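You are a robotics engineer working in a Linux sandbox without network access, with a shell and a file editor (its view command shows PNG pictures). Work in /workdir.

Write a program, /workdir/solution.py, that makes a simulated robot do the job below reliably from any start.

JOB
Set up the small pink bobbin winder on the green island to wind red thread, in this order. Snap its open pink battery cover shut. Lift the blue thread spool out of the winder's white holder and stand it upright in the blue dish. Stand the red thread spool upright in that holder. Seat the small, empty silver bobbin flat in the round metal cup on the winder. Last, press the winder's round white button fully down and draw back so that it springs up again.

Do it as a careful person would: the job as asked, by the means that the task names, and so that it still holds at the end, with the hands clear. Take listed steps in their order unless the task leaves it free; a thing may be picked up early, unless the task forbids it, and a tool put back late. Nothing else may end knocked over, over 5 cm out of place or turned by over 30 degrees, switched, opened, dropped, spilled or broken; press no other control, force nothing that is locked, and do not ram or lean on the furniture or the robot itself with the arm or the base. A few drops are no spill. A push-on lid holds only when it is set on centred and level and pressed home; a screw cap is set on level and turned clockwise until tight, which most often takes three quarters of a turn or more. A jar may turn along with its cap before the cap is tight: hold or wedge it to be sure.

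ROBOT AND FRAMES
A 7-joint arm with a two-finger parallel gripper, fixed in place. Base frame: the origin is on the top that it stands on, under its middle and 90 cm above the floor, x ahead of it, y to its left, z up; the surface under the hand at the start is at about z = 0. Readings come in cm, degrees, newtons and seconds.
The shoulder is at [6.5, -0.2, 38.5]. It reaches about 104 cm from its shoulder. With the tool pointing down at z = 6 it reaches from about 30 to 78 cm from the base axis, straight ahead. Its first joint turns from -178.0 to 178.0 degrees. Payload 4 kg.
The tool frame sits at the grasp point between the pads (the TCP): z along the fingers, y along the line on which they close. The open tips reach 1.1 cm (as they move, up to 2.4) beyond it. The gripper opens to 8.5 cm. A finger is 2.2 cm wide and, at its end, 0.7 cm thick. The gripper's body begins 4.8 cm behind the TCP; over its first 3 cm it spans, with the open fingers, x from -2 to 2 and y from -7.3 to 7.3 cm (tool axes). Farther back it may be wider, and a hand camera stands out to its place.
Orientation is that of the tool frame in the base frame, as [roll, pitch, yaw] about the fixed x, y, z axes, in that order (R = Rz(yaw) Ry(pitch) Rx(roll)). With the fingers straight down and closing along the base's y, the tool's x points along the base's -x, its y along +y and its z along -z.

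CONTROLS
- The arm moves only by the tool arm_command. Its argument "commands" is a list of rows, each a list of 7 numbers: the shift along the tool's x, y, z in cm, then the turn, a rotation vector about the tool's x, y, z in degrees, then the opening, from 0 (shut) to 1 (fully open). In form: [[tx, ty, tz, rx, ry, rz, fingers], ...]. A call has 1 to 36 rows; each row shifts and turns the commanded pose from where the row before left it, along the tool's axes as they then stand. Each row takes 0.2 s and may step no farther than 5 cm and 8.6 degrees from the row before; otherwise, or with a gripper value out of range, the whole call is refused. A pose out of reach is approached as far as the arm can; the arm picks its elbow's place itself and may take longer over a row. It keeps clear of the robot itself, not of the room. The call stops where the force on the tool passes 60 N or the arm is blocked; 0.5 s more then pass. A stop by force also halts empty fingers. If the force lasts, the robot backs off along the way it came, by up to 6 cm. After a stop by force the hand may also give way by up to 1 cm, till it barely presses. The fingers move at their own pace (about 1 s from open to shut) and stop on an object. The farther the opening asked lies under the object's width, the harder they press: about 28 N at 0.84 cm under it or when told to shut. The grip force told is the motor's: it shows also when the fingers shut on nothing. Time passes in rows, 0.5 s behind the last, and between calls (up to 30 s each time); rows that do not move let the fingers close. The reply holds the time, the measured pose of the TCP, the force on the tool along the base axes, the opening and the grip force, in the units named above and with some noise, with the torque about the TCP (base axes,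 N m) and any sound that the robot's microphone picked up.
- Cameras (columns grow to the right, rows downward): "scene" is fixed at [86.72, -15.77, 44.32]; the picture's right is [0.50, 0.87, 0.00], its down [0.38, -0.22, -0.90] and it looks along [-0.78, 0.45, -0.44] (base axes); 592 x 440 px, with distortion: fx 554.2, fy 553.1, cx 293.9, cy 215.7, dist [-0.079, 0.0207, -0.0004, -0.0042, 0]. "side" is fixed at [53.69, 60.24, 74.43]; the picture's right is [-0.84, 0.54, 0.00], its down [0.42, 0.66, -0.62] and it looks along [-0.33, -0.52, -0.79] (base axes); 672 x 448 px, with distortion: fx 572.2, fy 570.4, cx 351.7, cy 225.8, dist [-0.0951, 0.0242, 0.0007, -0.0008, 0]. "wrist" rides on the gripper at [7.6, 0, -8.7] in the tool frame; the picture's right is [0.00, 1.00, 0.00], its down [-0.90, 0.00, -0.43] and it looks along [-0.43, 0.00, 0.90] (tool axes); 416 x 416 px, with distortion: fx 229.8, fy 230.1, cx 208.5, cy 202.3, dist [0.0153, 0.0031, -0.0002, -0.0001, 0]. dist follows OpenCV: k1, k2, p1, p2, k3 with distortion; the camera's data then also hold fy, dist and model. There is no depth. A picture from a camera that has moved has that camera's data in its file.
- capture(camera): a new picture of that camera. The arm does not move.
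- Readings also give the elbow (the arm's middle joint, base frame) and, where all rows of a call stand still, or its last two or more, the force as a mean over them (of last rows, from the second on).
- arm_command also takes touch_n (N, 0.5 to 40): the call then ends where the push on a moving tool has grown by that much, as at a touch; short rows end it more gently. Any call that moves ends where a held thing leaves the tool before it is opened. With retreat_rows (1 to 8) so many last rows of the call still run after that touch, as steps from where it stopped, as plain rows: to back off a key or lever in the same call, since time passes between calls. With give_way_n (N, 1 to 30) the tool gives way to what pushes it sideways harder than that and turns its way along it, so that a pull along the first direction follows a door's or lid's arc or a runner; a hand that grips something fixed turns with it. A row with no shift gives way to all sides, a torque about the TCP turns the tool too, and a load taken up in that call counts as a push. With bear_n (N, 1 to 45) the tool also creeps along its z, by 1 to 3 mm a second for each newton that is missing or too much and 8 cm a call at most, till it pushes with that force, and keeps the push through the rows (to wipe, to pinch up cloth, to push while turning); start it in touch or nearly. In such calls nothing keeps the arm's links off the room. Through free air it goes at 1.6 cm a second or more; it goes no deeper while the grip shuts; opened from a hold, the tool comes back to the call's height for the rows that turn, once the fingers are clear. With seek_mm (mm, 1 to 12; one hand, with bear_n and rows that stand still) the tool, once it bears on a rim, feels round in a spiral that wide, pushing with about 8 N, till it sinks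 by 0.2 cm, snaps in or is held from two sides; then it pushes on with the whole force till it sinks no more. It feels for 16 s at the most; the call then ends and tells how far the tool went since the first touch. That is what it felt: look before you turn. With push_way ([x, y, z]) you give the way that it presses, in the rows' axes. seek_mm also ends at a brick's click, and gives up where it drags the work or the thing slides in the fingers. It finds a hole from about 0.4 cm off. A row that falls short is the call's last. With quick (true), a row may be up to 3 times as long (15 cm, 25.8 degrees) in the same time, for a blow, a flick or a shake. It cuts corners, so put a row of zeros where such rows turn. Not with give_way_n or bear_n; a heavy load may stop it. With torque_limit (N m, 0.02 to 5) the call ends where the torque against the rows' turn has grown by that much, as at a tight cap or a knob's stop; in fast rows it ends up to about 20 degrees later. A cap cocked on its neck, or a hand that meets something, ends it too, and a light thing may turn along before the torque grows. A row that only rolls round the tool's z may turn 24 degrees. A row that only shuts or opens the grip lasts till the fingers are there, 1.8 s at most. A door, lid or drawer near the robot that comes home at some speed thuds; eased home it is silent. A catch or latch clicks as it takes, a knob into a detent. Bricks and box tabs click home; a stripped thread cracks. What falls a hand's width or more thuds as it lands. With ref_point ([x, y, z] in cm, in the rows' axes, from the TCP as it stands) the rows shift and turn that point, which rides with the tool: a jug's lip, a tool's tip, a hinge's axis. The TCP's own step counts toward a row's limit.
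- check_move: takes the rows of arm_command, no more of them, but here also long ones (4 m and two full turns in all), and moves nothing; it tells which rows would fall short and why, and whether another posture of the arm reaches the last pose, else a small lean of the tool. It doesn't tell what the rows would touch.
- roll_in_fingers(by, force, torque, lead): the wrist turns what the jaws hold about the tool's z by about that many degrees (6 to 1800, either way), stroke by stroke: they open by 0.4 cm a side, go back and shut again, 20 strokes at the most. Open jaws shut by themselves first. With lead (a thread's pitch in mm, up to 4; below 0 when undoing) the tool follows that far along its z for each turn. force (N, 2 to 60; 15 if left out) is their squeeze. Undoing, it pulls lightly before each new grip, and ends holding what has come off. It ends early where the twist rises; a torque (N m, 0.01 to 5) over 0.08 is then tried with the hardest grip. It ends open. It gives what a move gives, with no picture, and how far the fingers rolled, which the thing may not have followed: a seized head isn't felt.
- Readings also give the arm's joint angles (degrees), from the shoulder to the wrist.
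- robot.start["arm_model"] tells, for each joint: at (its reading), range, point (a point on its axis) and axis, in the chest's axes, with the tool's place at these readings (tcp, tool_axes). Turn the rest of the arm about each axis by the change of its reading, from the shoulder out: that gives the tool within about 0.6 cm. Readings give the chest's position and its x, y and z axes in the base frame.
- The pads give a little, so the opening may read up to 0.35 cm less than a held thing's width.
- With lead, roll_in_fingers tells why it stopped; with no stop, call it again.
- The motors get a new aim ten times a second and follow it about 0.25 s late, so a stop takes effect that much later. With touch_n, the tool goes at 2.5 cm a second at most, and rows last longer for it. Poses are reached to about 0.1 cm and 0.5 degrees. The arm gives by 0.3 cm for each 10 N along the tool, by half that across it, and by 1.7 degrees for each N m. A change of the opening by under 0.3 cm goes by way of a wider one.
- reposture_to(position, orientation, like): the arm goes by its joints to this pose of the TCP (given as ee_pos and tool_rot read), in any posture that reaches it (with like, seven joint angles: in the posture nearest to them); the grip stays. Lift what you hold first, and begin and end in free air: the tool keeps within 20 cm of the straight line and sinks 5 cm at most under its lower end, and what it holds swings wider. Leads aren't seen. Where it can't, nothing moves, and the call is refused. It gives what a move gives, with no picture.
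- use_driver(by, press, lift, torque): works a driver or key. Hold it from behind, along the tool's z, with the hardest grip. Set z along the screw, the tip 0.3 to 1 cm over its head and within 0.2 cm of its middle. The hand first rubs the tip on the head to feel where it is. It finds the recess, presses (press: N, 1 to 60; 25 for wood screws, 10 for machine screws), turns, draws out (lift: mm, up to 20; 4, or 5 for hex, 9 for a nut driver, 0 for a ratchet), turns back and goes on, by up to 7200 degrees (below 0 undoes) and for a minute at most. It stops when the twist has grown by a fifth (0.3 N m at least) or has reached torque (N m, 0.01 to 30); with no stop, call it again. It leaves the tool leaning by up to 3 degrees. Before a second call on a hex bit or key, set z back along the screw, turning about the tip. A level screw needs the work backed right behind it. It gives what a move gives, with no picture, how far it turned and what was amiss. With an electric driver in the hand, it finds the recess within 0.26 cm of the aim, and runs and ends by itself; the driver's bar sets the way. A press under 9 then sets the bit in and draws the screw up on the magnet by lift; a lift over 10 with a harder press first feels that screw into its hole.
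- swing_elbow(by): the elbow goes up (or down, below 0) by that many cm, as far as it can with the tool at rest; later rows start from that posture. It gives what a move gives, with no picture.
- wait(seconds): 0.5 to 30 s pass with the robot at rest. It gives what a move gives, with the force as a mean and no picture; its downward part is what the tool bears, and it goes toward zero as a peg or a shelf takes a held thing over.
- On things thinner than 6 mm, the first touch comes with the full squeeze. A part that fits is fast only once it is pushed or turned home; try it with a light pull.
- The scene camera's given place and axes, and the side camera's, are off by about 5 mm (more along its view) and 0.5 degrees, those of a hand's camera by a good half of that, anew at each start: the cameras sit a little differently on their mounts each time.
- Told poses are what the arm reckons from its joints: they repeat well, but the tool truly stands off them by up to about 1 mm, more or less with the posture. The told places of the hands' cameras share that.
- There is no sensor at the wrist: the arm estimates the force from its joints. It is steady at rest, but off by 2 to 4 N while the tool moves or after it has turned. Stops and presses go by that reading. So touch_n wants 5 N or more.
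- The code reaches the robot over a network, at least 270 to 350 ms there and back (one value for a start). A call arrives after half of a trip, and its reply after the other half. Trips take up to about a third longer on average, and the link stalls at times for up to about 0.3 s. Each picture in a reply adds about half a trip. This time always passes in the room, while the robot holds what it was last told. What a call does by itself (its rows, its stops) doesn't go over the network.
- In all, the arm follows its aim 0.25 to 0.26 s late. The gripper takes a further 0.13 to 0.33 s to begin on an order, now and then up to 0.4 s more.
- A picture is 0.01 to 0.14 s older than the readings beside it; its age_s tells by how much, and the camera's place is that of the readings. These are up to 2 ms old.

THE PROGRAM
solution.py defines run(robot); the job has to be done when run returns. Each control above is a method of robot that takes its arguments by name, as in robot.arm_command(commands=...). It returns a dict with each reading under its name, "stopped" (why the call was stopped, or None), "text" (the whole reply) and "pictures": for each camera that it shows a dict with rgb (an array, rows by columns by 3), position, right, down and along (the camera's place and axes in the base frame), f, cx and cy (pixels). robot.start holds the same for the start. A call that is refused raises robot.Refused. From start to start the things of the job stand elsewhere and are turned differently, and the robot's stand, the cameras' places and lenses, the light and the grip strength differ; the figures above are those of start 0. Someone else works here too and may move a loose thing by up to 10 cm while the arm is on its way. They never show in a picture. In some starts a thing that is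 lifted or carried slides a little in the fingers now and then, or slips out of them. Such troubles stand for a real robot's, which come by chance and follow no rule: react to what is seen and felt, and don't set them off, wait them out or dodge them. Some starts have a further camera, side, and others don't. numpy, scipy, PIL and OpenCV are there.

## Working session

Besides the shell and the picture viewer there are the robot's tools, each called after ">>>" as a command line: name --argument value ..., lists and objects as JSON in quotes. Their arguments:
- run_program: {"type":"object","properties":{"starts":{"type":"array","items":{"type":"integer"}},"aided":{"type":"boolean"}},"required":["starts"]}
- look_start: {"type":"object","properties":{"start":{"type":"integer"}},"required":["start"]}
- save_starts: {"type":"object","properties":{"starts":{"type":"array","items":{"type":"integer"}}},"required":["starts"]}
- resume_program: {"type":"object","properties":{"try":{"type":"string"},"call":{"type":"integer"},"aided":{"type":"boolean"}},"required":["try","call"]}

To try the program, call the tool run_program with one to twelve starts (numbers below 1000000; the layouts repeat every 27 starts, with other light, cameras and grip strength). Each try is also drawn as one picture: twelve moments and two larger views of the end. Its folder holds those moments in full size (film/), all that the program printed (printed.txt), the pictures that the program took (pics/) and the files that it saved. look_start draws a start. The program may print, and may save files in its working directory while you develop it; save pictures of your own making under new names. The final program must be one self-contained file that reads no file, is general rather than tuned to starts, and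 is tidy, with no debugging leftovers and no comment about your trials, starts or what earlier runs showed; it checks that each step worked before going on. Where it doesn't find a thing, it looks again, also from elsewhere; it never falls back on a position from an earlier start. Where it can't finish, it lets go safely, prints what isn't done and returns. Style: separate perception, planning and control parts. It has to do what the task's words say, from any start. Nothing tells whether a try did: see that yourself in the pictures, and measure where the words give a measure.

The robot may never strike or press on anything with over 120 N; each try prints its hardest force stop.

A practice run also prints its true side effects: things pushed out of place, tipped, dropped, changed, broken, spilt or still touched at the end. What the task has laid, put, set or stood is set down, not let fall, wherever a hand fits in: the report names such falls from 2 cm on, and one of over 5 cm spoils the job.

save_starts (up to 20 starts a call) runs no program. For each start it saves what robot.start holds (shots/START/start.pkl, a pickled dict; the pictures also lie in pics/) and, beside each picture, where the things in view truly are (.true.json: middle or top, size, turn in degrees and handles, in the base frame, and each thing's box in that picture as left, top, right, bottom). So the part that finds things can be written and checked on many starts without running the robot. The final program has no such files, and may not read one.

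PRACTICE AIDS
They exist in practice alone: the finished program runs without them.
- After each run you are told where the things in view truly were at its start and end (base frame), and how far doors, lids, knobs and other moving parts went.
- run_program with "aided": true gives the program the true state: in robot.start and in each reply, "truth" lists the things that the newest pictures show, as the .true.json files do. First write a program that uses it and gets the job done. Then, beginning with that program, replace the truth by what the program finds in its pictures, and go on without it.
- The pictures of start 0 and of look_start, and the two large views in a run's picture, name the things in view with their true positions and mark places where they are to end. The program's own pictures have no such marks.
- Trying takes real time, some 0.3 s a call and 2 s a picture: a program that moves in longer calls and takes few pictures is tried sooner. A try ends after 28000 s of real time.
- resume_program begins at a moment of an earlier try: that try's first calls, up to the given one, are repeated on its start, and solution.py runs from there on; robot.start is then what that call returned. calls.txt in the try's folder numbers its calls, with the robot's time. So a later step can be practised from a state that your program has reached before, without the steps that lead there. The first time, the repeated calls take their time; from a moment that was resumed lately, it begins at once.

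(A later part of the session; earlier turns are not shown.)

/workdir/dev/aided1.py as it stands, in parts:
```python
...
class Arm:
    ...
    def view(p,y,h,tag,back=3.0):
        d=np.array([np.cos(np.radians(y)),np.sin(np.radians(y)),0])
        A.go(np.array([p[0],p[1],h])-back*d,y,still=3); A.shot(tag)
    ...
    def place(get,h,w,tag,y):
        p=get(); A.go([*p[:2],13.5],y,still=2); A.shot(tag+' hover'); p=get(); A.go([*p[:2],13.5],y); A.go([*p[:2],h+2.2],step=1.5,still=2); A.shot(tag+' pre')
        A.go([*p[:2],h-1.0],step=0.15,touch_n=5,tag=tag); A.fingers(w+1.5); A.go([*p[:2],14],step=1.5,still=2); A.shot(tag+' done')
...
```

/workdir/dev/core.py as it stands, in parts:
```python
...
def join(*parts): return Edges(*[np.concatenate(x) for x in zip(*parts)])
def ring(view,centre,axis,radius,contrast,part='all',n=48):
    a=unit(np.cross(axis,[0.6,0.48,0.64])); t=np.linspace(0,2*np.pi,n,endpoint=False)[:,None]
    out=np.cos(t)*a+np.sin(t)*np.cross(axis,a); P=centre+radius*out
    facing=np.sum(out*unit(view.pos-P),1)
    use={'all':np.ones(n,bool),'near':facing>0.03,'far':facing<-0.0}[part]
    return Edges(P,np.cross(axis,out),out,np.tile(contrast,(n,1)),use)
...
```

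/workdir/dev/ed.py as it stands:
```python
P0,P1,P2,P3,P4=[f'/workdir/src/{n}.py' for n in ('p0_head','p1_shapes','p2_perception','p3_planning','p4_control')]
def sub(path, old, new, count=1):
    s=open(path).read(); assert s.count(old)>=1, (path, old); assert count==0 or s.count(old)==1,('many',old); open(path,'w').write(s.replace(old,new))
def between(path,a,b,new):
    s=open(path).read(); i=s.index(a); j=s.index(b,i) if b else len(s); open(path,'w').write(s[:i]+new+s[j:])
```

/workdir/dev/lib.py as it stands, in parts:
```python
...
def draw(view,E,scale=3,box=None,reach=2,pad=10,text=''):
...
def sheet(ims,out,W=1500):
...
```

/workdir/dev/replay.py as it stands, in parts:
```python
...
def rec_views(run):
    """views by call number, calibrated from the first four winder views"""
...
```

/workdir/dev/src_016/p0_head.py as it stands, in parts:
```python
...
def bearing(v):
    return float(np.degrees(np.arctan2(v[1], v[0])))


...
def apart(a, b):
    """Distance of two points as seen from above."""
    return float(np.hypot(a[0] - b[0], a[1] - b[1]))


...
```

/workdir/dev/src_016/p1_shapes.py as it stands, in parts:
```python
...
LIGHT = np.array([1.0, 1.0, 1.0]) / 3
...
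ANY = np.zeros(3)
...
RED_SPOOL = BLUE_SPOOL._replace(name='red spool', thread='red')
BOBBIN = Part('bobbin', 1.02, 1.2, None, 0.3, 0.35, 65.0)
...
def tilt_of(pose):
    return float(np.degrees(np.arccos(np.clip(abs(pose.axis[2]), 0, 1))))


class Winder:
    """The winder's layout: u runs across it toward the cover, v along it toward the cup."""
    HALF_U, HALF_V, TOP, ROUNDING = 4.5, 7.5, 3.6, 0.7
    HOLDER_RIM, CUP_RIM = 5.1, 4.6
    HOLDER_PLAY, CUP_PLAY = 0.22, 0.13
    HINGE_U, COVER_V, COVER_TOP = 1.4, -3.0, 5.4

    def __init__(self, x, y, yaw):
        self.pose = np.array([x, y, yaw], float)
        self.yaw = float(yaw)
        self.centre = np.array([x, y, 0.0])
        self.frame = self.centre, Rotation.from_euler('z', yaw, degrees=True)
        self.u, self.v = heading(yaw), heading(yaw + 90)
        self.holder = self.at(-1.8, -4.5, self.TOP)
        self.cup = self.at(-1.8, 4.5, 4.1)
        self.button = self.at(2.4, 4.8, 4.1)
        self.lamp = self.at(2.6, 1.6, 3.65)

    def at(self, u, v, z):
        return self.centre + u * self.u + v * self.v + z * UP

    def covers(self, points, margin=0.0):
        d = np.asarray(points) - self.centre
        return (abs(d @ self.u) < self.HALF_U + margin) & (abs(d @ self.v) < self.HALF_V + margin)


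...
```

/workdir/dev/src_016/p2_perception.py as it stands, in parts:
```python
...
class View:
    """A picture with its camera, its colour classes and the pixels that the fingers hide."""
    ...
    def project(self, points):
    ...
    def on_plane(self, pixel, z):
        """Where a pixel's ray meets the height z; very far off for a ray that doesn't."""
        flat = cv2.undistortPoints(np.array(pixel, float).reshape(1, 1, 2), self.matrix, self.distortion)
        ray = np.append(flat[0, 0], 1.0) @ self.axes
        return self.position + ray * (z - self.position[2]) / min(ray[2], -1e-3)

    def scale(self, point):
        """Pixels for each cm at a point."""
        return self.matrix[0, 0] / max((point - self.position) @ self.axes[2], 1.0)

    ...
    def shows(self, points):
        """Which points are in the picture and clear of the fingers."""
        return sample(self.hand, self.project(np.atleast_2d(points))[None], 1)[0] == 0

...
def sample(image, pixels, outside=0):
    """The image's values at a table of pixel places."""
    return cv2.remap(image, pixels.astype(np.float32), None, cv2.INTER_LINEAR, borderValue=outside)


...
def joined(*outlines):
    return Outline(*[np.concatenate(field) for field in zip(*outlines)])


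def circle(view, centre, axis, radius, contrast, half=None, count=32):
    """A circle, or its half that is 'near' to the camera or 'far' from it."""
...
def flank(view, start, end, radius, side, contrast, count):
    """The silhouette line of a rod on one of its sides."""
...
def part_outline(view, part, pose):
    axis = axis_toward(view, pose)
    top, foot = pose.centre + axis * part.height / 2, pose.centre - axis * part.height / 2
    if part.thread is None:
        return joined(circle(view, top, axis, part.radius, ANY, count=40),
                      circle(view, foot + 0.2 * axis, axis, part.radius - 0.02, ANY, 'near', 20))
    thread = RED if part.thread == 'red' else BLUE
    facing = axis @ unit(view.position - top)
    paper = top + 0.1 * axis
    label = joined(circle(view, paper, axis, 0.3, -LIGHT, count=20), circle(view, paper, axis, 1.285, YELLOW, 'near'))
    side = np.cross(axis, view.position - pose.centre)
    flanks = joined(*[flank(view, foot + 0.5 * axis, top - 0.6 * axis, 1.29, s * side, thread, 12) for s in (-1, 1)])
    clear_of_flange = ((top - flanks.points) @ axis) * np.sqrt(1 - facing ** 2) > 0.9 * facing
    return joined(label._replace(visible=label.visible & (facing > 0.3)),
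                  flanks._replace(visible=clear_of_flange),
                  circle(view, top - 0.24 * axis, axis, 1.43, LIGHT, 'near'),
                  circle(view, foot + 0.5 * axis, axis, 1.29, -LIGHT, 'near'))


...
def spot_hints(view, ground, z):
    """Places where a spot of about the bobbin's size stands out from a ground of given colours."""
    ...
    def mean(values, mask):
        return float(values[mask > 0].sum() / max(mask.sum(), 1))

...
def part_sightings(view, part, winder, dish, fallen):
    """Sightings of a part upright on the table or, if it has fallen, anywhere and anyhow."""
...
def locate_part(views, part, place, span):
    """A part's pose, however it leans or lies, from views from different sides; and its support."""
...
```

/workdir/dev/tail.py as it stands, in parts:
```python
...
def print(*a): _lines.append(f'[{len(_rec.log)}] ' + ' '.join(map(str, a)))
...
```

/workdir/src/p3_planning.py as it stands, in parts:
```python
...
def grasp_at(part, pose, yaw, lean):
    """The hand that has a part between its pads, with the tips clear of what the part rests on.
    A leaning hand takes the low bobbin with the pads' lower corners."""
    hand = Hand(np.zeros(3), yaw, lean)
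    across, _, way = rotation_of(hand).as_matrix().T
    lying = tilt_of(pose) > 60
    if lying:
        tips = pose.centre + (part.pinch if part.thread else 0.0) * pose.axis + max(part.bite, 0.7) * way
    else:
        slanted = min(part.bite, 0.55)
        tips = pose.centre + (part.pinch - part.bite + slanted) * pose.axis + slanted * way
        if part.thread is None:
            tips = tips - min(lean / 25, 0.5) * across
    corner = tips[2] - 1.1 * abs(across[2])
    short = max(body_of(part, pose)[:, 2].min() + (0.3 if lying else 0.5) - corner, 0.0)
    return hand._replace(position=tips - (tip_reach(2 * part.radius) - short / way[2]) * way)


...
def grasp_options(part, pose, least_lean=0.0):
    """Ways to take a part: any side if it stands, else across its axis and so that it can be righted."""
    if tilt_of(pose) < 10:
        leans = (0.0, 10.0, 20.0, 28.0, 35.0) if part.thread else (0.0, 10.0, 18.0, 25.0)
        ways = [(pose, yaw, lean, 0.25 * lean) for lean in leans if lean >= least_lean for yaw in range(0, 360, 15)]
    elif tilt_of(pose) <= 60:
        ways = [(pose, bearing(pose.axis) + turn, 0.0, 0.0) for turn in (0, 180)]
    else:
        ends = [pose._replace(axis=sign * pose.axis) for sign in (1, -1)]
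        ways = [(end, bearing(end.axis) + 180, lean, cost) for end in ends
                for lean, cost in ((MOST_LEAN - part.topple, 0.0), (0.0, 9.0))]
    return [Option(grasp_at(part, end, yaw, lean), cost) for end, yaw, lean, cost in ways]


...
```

View /workdir/dev/a.png

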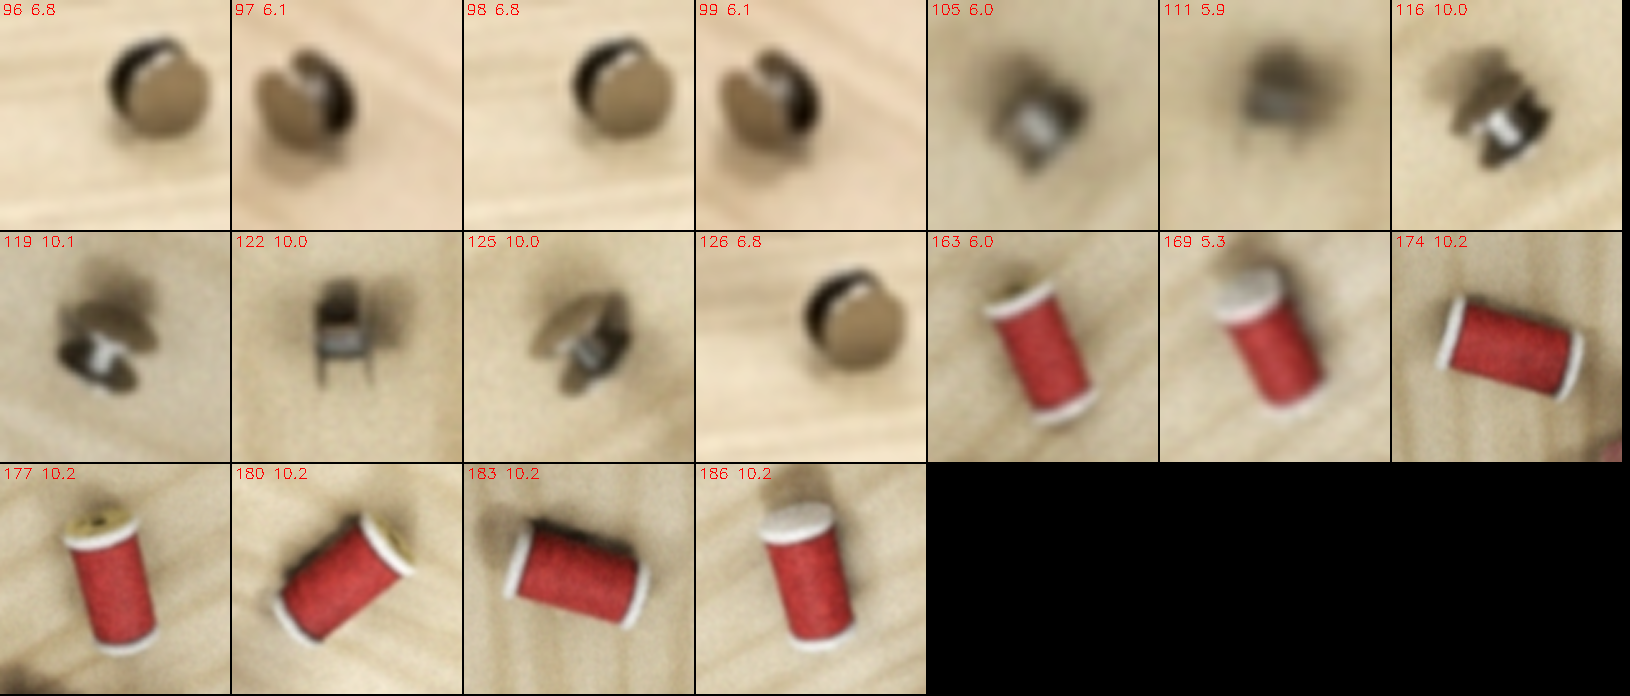

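```bash
cd /workdir/dev && cat > t42.py <<'E'
from replay import *
D=[]
for run,P,a,b in (('015_start47',(23.5,28.3,1.),178,360),('017_start59',(38.7,-.8,.95),96,126),('014_start47',(-14,13.4,1.),185,260)):
    V,W=rec_views(run)
    for i,v in V.items():
        if a<=i<=b: v.__dict__.pop('oddness',None); D.append((run,i,v,np.array(P),W))
pickle.dump([(r,i,{k:(x.astype(np.uint8) if k=='rgb' else x) for k,x in v.__dict__.items()},P,W.pose) for r,i,v,P,W in D],open('lying.pkl','wb'))
E
python3 t42.py; cat > t43.py <<'E'
from replay import *
def load():
    for r,i,d,P,w in pickle.load(open('lying.pkl','rb')):
        v=View.__new__(View); v.__dict__.update(d); v.rgb=v.rgb.astype(np.float32); yield r,i,v,P,Winder(*w)
def feats(view,place):
    size=view.scale(place); r=int(2.6*size)+1; c=view.project(place)
    grid=np.stack(np.meshgrid(*[np.linspace(-2.6,2.6,27)]*2),-1); rad=np.linalg.norm(grid,axis=2); px=c+grid*size
    rgb=sample(view.rgb,px); ok=sample(view.hand,px,1)==0
    L=np.log(rgb@LIGHT+20); ring=(rad>1.9)&(rad<2.6)&ok; core=(rad<1.05)&ok
    if core.sum()<40 or ring.sum()<60: return None
    ref=np.median(L[ring]); g=sum(sample(view.colours[k],px) for k in('wood','pink','blue'))>0
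    warm=(rgb[...,0]-rgb[...,2])/(rgb.sum(2)+12)
    return dict(dark=ref-np.percentile(L[core],20),spread=np.percentile(L[core],97)-np.percentile(L[core],10),grey=np.median(warm[ring])-np.percentile(warm[core],5),clean=(g&(L>ref-0.3))[ring].mean(),low=ref-np.percentile(L[ring],8))
if __name__=='__main__':
  F=[]
  for r,i,v,P,W in load():
    H=spot_hints(v,('wood','pink','blue'),0.9); vis=v.shows(P).all(); hit=False
    for k,h in enumerate(H):
        f=feats(v,h)
        if f is None or W.covers(v.on_plane(v.project(h),4.6)): continue
        t=apart(h,P)<(1.3 if v.tool else 2.5); hit|=t; F.append((t,r,i,h,f))
        if t: print(r[2:3],i,k,round(v.scale(P),1),(h-P)[:2].round(1),' '.join(f'{k} {x:.2f}' for k,x in f.items()))
    if vis and not hit: print(r[2:3],i,'MISSED',round(v.scale(P),1),feats(v,P) and ' '.join(f'{k} {x:.2f}' for k,x in feats(v,P).items()))
  N=[x for x in F if not x[0]]; print(len(N))
  for t,r,i,h,f in N:
    if f['dark']>0.2 and f['spread']>0.25 and f['low']<0.45 and f['clean']>0.7: print('  F',r[2:3],i,h[:2].round(),' '.join(f'{k} {x:.2f}' for k,x in f.items()))
E
python3 t43.py
```

```text
5 178 3 5.8 [-1.7 -0.1] dark 0.72 spread 0.75 grey 0.04 clean 0.77 low 0.48
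5 179 4 4.2 [-0.5  0.3] dark 0.59 spread 0.67 grey -0.01 clean 0.97 low 0.16
5 185 7 6.2 [0.6 0.1] dark 0.71 spread 0.82 grey 0.09 clean 0.99 low 0.16
5 190 4 5.8 [-1.7 -0.1] dark 0.69 spread 0.73 grey 0.04 clean 0.77 low 0.48
5 191 6 4.2 [-0.5  0.3] dark 0.63 spread 0.72 grey -0.01 clean 0.96 low 0.16
5 197 2 7.7 [ 0.7 -0.3] dark 0.86 spread 0.99 grey 0.09 clean 0.94 low 0.26
5 201 0 4.8 [-0.4 -0.3] dark 0.56 spread 0.36 grey -0.04 clean 1.00 low 0.06
5 206 3 7.5 [0.2 0.2] dark 0.52 spread 0.66 grey 0.09 clean 0.99 low 0.15
5 212 MISSED 4.0 dark 0.01 spread 0.16 grey 0.01 clean 0.41 low 0.07
5 213 3 5.8 [-1.7 -0.1] dark 0.71 spread 0.72 grey 0.04 clean 0.76 low 0.48
5 214 5 4.2 [-0.5  0.3] dark 0.62 spread 0.66 grey -0.01 clean 0.97 low 0.17
5 225 3 5.3 [-0.   0.1] dark 0.51 spread 0.70 grey 0.10 clean 0.98 low 0.24
5 229 4 7.1 [0.  0.1] dark 0.62 spread 0.65 grey 0.08 clean 0.99 low 0.21
5 236 MISSED 5.2 dark 0.58 spread 0.67 grey 0.05 clean 0.75 low 0.43
5 240 2 6.3 [ 0.5 -0.2] dark 0.63 spread 0.64 grey 0.08 clean 0.99 low 0.18
5 247 MISSED 11.6 dark 0.64 spread 1.06 grey 0.10 clean 0.79 low 0.61
5 249 4 5.8 [-1.6  0. ] dark 0.81 spread 0.76 grey 0.05 clean 0.80 low 0.43
5 250 MISSED 4.2 dark 0.77 spread 1.20 grey 0.09 clean 0.99 low 0.15
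5 256 2 7.4 [0.1 0.2] dark 0.58 spread 0.67 grey 0.09 clean 0.98 low 0.16
5 261 4 5.8 [-1.7 -0.1] dark 0.70 spread 0.75 grey 0.04 clean 0.76 low 0.49
5 262 5 4.2 [-0.5  0.3] dark 0.61 spread 0.66 grey -0.00 clean 0.97 low 0.16
5 273 0 7.8 [-0.1  0.6] dark 0.63 spread 0.89 grey 0.11 clean 0.96 low 0.26
5 276 6 6.8 [0.3 0.1] dark 0.68 spread 0.84 grey 0.10 clean 0.98 low 0.17
5 280 6 6.5 [ 0.7 -0.5] dark 0.81 spread 0.91 grey 0.07 clean 0.98 low 0.18
5 283 MISSED 6.1 dark 0.82 spread 0.96 grey 0.09 clean 0.98 low 0.20
5 284 4 5.8 [-1.7 -0.1] dark 0.70 spread 0.74 grey 0.04 clean 0.76 low 0.48
5 285 7 4.2 [-0.5  0.3] dark 0.64 spread 0.68 grey -0.01 clean 0.96 low 0.17
5 288 3 5.4 [ 0.2 -0.2] dark 0.71 spread 0.68 grey 0.03 clean 0.86 low 0.43
5 307 MISSED 5.2 dark 0.44 spread 0.70 grey 0.02 clean 0.54 low 0.24
5 308 3 5.8 [-1.7 -0.1] dark 0.72 spread 0.76 grey 0.04 clean 0.76 low 0.48
5 309 5 4.2 [-0.5  0.3] dark 0.63 spread 0.66 grey -0.01 clean 0.97 low 0.17
5 316 2 6.2 [ 0.7 -0.4] dark 0.89 spread 1.05 grey 0.07 clean 1.00 low 0.13
5 327 4 4.0 [-0.1 -0.8] dark 0.54 spread 0.62 grey -0.01 clean 0.71 low 0.62
5 348 MISSED 4.1 dark 0.02 spread 0.03 grey 0.01 clean 0.00 low 0.07
5 351 MISSED 5.2 dark 0.61 spread 0.66 grey 0.05 clean 0.72 low 0.43
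7 96 0 6.8 [-1.2  0.5] dark 0.69 spread 0.67 grey -0.01 clean 1.00 low 0.04
7 97 0 6.1 [-0.8  0. ] dark 0.89 spread 0.81 grey -0.01 clean 1.00 low 0.06
7 98 0 6.8 [-1.2  0.5] dark 0.70 spread 0.65 grey -0.01 clean 0.99 low 0.04
7 99 0 6.1 [-0.8 -0.2] dark 0.77 spread 0.90 grey -0.00 clean 1.00 low 0.06
7 105 0 6.0 [-0.2  0.1] dark 0.66 spread 0.73 grey 0.05 clean 1.00 low 0.07
7 111 0 5.9 [ 0.4 -0.5] dark 0.67 spread 0.63 grey 0.00 clean 1.00 low 0.07
7 116 0 10.0 [-0.3 -0.3] dark 0.86 spread 0.91 grey 0.07 clean 1.00 low 0.06
7 119 0 10.1 [ 0.  -0.4] dark 0.85 spread 0.88 grey 0.05 clean 1.00 low 0.07
7 122 0 10.0 [ 0.2 -0.5] dark 0.72 spread 0.98 grey 0.05 clean 1.00 low 0.07
7 125 1 10.0 [ 0.4 -0.2] dark 0.79 spread 0.79 grey 0.03 clean 1.00 low 0.11
7 126 0 6.8 [-1.2  0.5] dark 0.69 spread 0.68 grey -0.01 clean 1.00 low 0.10
4 189 0 5.4 [0.6 0.2] dark 0.77 spread 0.73 grey 0.04 clean 1.00 low 0.20
4 193 1 5.7 [ 0.1 -0.2] dark 0.73 spread 0.68 grey -0.00 clean 1.00 low 0.20
4 196 1 5.7 [0.5 0.2] dark 0.69 spread 0.67 grey 0.04 clean 1.00 low 0.22
4 199 0 5.7 [-0.1  0.2] dark 0.82 spread 0.67 grey -0.01 clean 1.00 low 0.21
4 204 MISSED 4.8 dark -0.14 spread 0.56 grey 0.05 clean 0.00 low 0.24
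4 207 MISSED 4.8 dark -0.05 spread 0.12 grey 0.01 clean 0.00 low 0.71
4 214 1 4.6 [ 0.4 -0.6] dark 0.86 spread 1.24 grey 0.03 clean 1.00 low 0.22
4 248 MISSED 4.8 dark 0.32 spread 0.56 grey 0.06 clean 0.05 low 0.32
4 250 0 4.6 [ 0.4 -0.6] dark 0.87 spread 1.24 grey 0.04 clean 1.00 low 0.20
4 260 1 6.4 [0.5 0.4] dark 1.00 spread 1.03 grey 0.04 clean 1.00 low 0.15
487
  F 5 178 [-9. 38.] dark 0.36 spread 0.43 grey 0.02 clean 0.91 low 0.31
  F 5 185 [34.  9.] dark 0.23 spread 0.30 grey 0.08 clean 0.97 low 0.15
  F 5 190 [-9. 38.] dark 0.36 spread 0.42 grey 0.01 clean 0.90 low 0.30
  F 5 191 [34.  8.] dark 1.18 spread 1.03 grey 0.07 clean 1.00 low 0.05
  F 5 197 [34.  9.] dark 1.14 spread 0.29 grey 0.08 clean 1.00 low 0.05
  F 5 201 [33.  8.] dark 1.04 spread 0.46 grey 0.09 clean 1.00 low 0.05
  F 5 213 [-9. 38.] dark 0.37 spread 0.44 grey 0.02 clean 0.91 low 0.31
  F 5 214 [34.  8.] dark 1.17 spread 0.99 grey 0.07 clean 1.00 low 0.06
  F 5 225 [34.  9.] dark 1.40 spread 1.13 grey 0.09 clean 1.00 low 0.07
  F 5 236 [22. 48.] dark 0.49 spread 0.51 grey 0.08 clean 0.98 low 0.05
  F 5 240 [34.  9.] dark 0.65 spread 0.44 grey 0.08 clean 1.00 low 0.08
  F 5 249 [-9. 37.] dark 0.36 spread 0.44 grey 0.02 clean 0.92 low 0.30
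  F 5 250 [34.  8.] dark 1.17 spread 1.03 grey 0.07 clean 1.00 low 0.06
  F 5 261 [-9. 38.] dark 0.36 spread 0.43 grey 0.02 clean 0.90 low 0.33
  F 5 262 [34.  8.] dark 1.17 spread 1.02 grey 0.07 clean 1.00 low 0.05
  F 5 276 [35. 34.] dark 0.52 spread 0.46 grey -0.02 clean 0.80 low 0.44
  F 5 280 [ 9. 16.] dark 0.46 spread 0.27 grey -0.01 clean 0.94 low 0.22
  F 5 283 [34.  9.] dark 0.23 spread 0.40 grey 0.08 clean 1.00 low 0.04
  F 5 283 [26.  3.] dark 0.77 spread 0.77 grey 0.01 clean 0.97 low 0.04
  F 5 284 [-9. 38.] dark 0.37 spread 0.43 grey 0.01 clean 0.90 low 0.32
  F 5 285 [34.  8.] dark 1.14 spread 0.99 grey 0.08 clean 1.00 low 0.06
  F 5 288 [34.  8.] dark 1.49 spread 0.26 grey 0.09 clean 1.00 low 0.05
  F 5 288 [23. 33.] dark 0.51 spread 0.44 grey 0.11 clean 0.90 low 0.30
  F 5 291 [34.  8.] dark 1.36 spread 0.38 grey 0.10 clean 1.00 low 0.06
  F 5 291 [59. 26.] dark 0.90 spread 1.24 grey 0.01 clean 0.91 low 0.40
  F 5 291 [51.  7.] dark 0.79 spread 0.87 grey 0.05 clean 1.00 low 0.03
  F 5 291 [57. 28.] dark 0.62 spread 1.11 grey 0.04 clean 0.90 low 0.45
  F 5 304 [35.  8.] dark 1.48 spread 1.14 grey 0.09 clean 1.00 low 0.06
  F 5 304 [68. 23.] dark 0.72 spread 0.65 grey 0.01 clean 0.96 low 0.19
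  F 5 307 [34.  9.] dark 1.28 spread 0.99 grey 0.08 clean 1.00 low 0.06
  F 5 307 [44. 64.] dark 0.31 spread 0.41 grey 0.06 clean 0.73 low 0.39
  F 5 307 [47. 68.] dark 0.28 spread 0.82 grey 0.11 clean 0.96 low 0.04
  F 5 308 [-9. 38.] dark 0.36 spread 0.43 grey 0.02 clean 0.90 low 0.32
  F 5 309 [34.  8.] dark 1.16 spread 1.02 grey 0.08 clean 1.00 low 0.06
  F 5 313 [46. 34.] dark 0.50 spread 0.52 grey 0.08 clean 0.97 low 0.06
  F 5 316 [63. 24.] dark 0.75 spread 0.90 grey 0.04 clean 0.87 low 0.36
  F 5 319 [37. 25.] dark 0.45 spread 0.46 grey -0.01 clean 0.86 low 0.38
  F 5 344 [34.  9.] dark 1.52 spread 1.51 grey 0.08 clean 1.00 low 0.07
  F 5 344 [39. 53.] dark 0.69 spread 0.69 grey 0.14 clean 0.99 low 0.07
  F 7 97 [ 13. -30.] dark 1.48 spread 0.90 grey 0.11 clean 1.00 low 0.06
  F 7 97 [ 64. -19.] dark 0.30 spread 0.43 grey -0.01 clean 0.80 low 0.33
  F 7 97 [ 22. -24.] dark 1.10 spread 0.60 grey -0.06 clean 0.88 low 0.27
  F 7 99 [ 13. -30.] dark 1.47 spread 0.86 grey 0.11 clean 1.00 low 0.05
  F 7 99 [ 64. -19.] dark 0.30 spread 0.43 grey -0.01 clean 0.80 low 0.32
  F 7 99 [ 22. -24.] dark 1.09 spread 0.60 grey -0.05 clean 0.88 low 0.27
  F 7 111 [ 17. -10.] dark 0.25 spread 0.26 grey -0.00 clean 0.89 low 0.33
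  F 7 119 [ 39. -17.] dark 0.42 spread 0.68 grey 0.04 clean 1.00 low 0.15
  F 7 119 [ 51. -10.] dark 0.35 spread 0.41 grey -0.01 clean 0.71 low 0.44
  F 4 199 [-6. 34.] dark 0.52 spread 0.58 grey 0.08 clean 0.97 low 0.04
  F 4 207 [33.  9.] dark 0.84 spread 0.28 grey 0.08 clean 0.93 low 0.12
  F 4 213 [-9. 38.] dark 0.37 spread 0.44 grey 0.02 clean 0.90 low 0.31
  F 4 214 [34.  8.] dark 1.14 spread 1.01 grey 0.08 clean 1.00 low 0.07
  F 4 248 [34.  9.] dark 0.96 spread 0.43 grey 0.09 clean 1.00 low 0.06
  F 4 249 [-9. 38.] dark 0.37 spread 0.43 grey 0.02 clean 0.90 low 0.31
  F 4 260 [34.  9.] dark 1.47 spread 1.15 grey 0.10 clean 1.00 low 0.07
  F 4 260 [32. 23.] dark 0.31 spread 0.29 grey 0.00 clean 0.99 low 0.18
```

```bash
cd /workdir && PYTHONPATH=dev python3 - <<'E'
from ed import *
sub(P2,'''    if part.thread is None:
        return joined(circle(view, top, axis, part.radius, ANY, count=40),
                      circle(view, foot + 0.2 * axis, axis, part.radius - 0.02, ANY, 'near', 20))
''','''    if part.thread is None and not lies(pose):
        return joined(circle(view, top, axis, part.radius, ANY, count=40),
                      circle(view, foot + 0.2 * axis, axis, part.radius - 0.02, ANY, 'near', 20))
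    if part.thread is None:
        behind = circle(view, foot + 0.05 * axis, axis, part.radius - 0.04, ANY, count=28)
        rays = view.position - behind.points
        passing = behind.points + rays * (part.height / np.maximum(rays @ axis, 1e-3))[:, None]
        side = np.cross(axis, view.position - pose.centre)
        return joined(circle(view, top - 0.05 * axis, axis, part.radius - 0.04, ANY, count=28),
                      behind._replace(visible=np.linalg.norm(passing - top, axis=1) > part.radius),
                      *[flank(view, foot + 0.2 * axis, pose.centre, 0.3, s * side, LIGHT, 4) for s in (-1, 1)])
''')
sub(P2,"label._replace(visible=label.visible & (facing > 0.3))","label._replace(visible=label.visible & (facing > 0.3 and not lies(pose)))")
sub(P1,'''class Winder:''','''def lies(pose):
    return tilt_of(pose) > 60


class Winder:''')
sub(P3,"    lying = tilt_of(pose) > 60\n    if lying:","    if lies(pose):")
sub(P3,"(0.3 if lying else 0.5)","(0.3 if lies(pose) else 0.5)")
sub(P3,"    elif tilt_of(pose) <= 60:","    elif not lies(pose):")
E
cd dev; cat > t44.py <<'E'
from replay import *
import itertools
V,W=rec_views('017_start59'); ims=[]
for part,P,I,yaw in ((BOBBIN,np.array([38.7,-.8,.95]),(116,119,122,125),136),(RED_SPOOL,np.array([21.7,-25.9,1.4]),(174,177,180,183,186),-67)):
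  for c in list(itertools.combinations(I,2))[:6]+[I[:3]]:
    t=time.time(); vs=[V[i] for i in c]; pose,s=locate_part(vs,part,P+(.6,-.5,0),2.0)
    print(c,round(s,2),(pose.centre-P).round(2),'tilt',round(tilt_of(pose)),'yaw',round(bearing(pose.axis)%180),round(time.time()-t,1))
  for i in I: ims.append(draw(V[i],part_outline(V[i],part,pose),6))
for i in (163,169,174): print([(round(s.score,2),s.place.round(1),round(tilt_of(s.thing)),round(bearing(s.thing.axis))) for s in part_sightings(V[i],RED_SPOOL,W,None,True)])
sheet(ims,'a.png',1630)
E
python3 t44.py
```

```text
(116, 119) 0.89 [ 0.11 -0.12  0.03] tilt 88 yaw 45 0.6
(116, 122) 0.69 [ 0.16 -0.12 -0.07] tilt 88 yaw 46 0.6
(116, 125) 0.75 [ 0.1  -0.09  0.01] tilt 87 yaw 44 0.6
(119, 122) 0.72 [ 0.12 -0.07 -0.04] tilt 88 yaw 47 0.6
(119, 125) 0.83 [ 0.1  -0.07  0.  ] tilt 88 yaw 44 0.6
(122, 125) 0.69 [-0.09 -0.28 -0.23] tilt 69 yaw 57 0.6
(116, 119, 122) 0.75 [ 0.14 -0.11 -0.02] tilt 88 yaw 46 0.9
(174, 177) 0.94 [0.25 0.   0.02] tilt 90 yaw 23 0.7
(174, 180) 0.93 [0.23 0.01 0.08] tilt 89 yaw 23 0.8
(174, 183) 0.82 [ 0.09 -0.03 -0.02] tilt 86 yaw 23 0.8
(174, 186) 0.69 [0.16 0.03 0.23] tilt 88 yaw 22 0.7
(177, 180) 0.92 [ 0.27  0.06 -0.02] tilt 90 yaw 23 0.7
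(177, 183) 0.78 [ 0.15 -0.07  0.21] tilt 90 yaw 22 0.7
(174, 177, 180) 0.95 [0.24 0.02 0.04] tilt 90 yaw 23 1.0
[(0.81, array([ 21.9, -26. ,   1.4]), 90, 20)]
[(0.69, array([ 21.7, -25.7,   1.4]), 90, 20), (0.25, array([ 36.5, -29.7,   5. ]), 90, 50)]
[(0.83, array([ 21.9, -25.9,   1.4]), 90, 20), (0.12, array([ 50.5, -41. ,   2.5]), 0, -9)]
```

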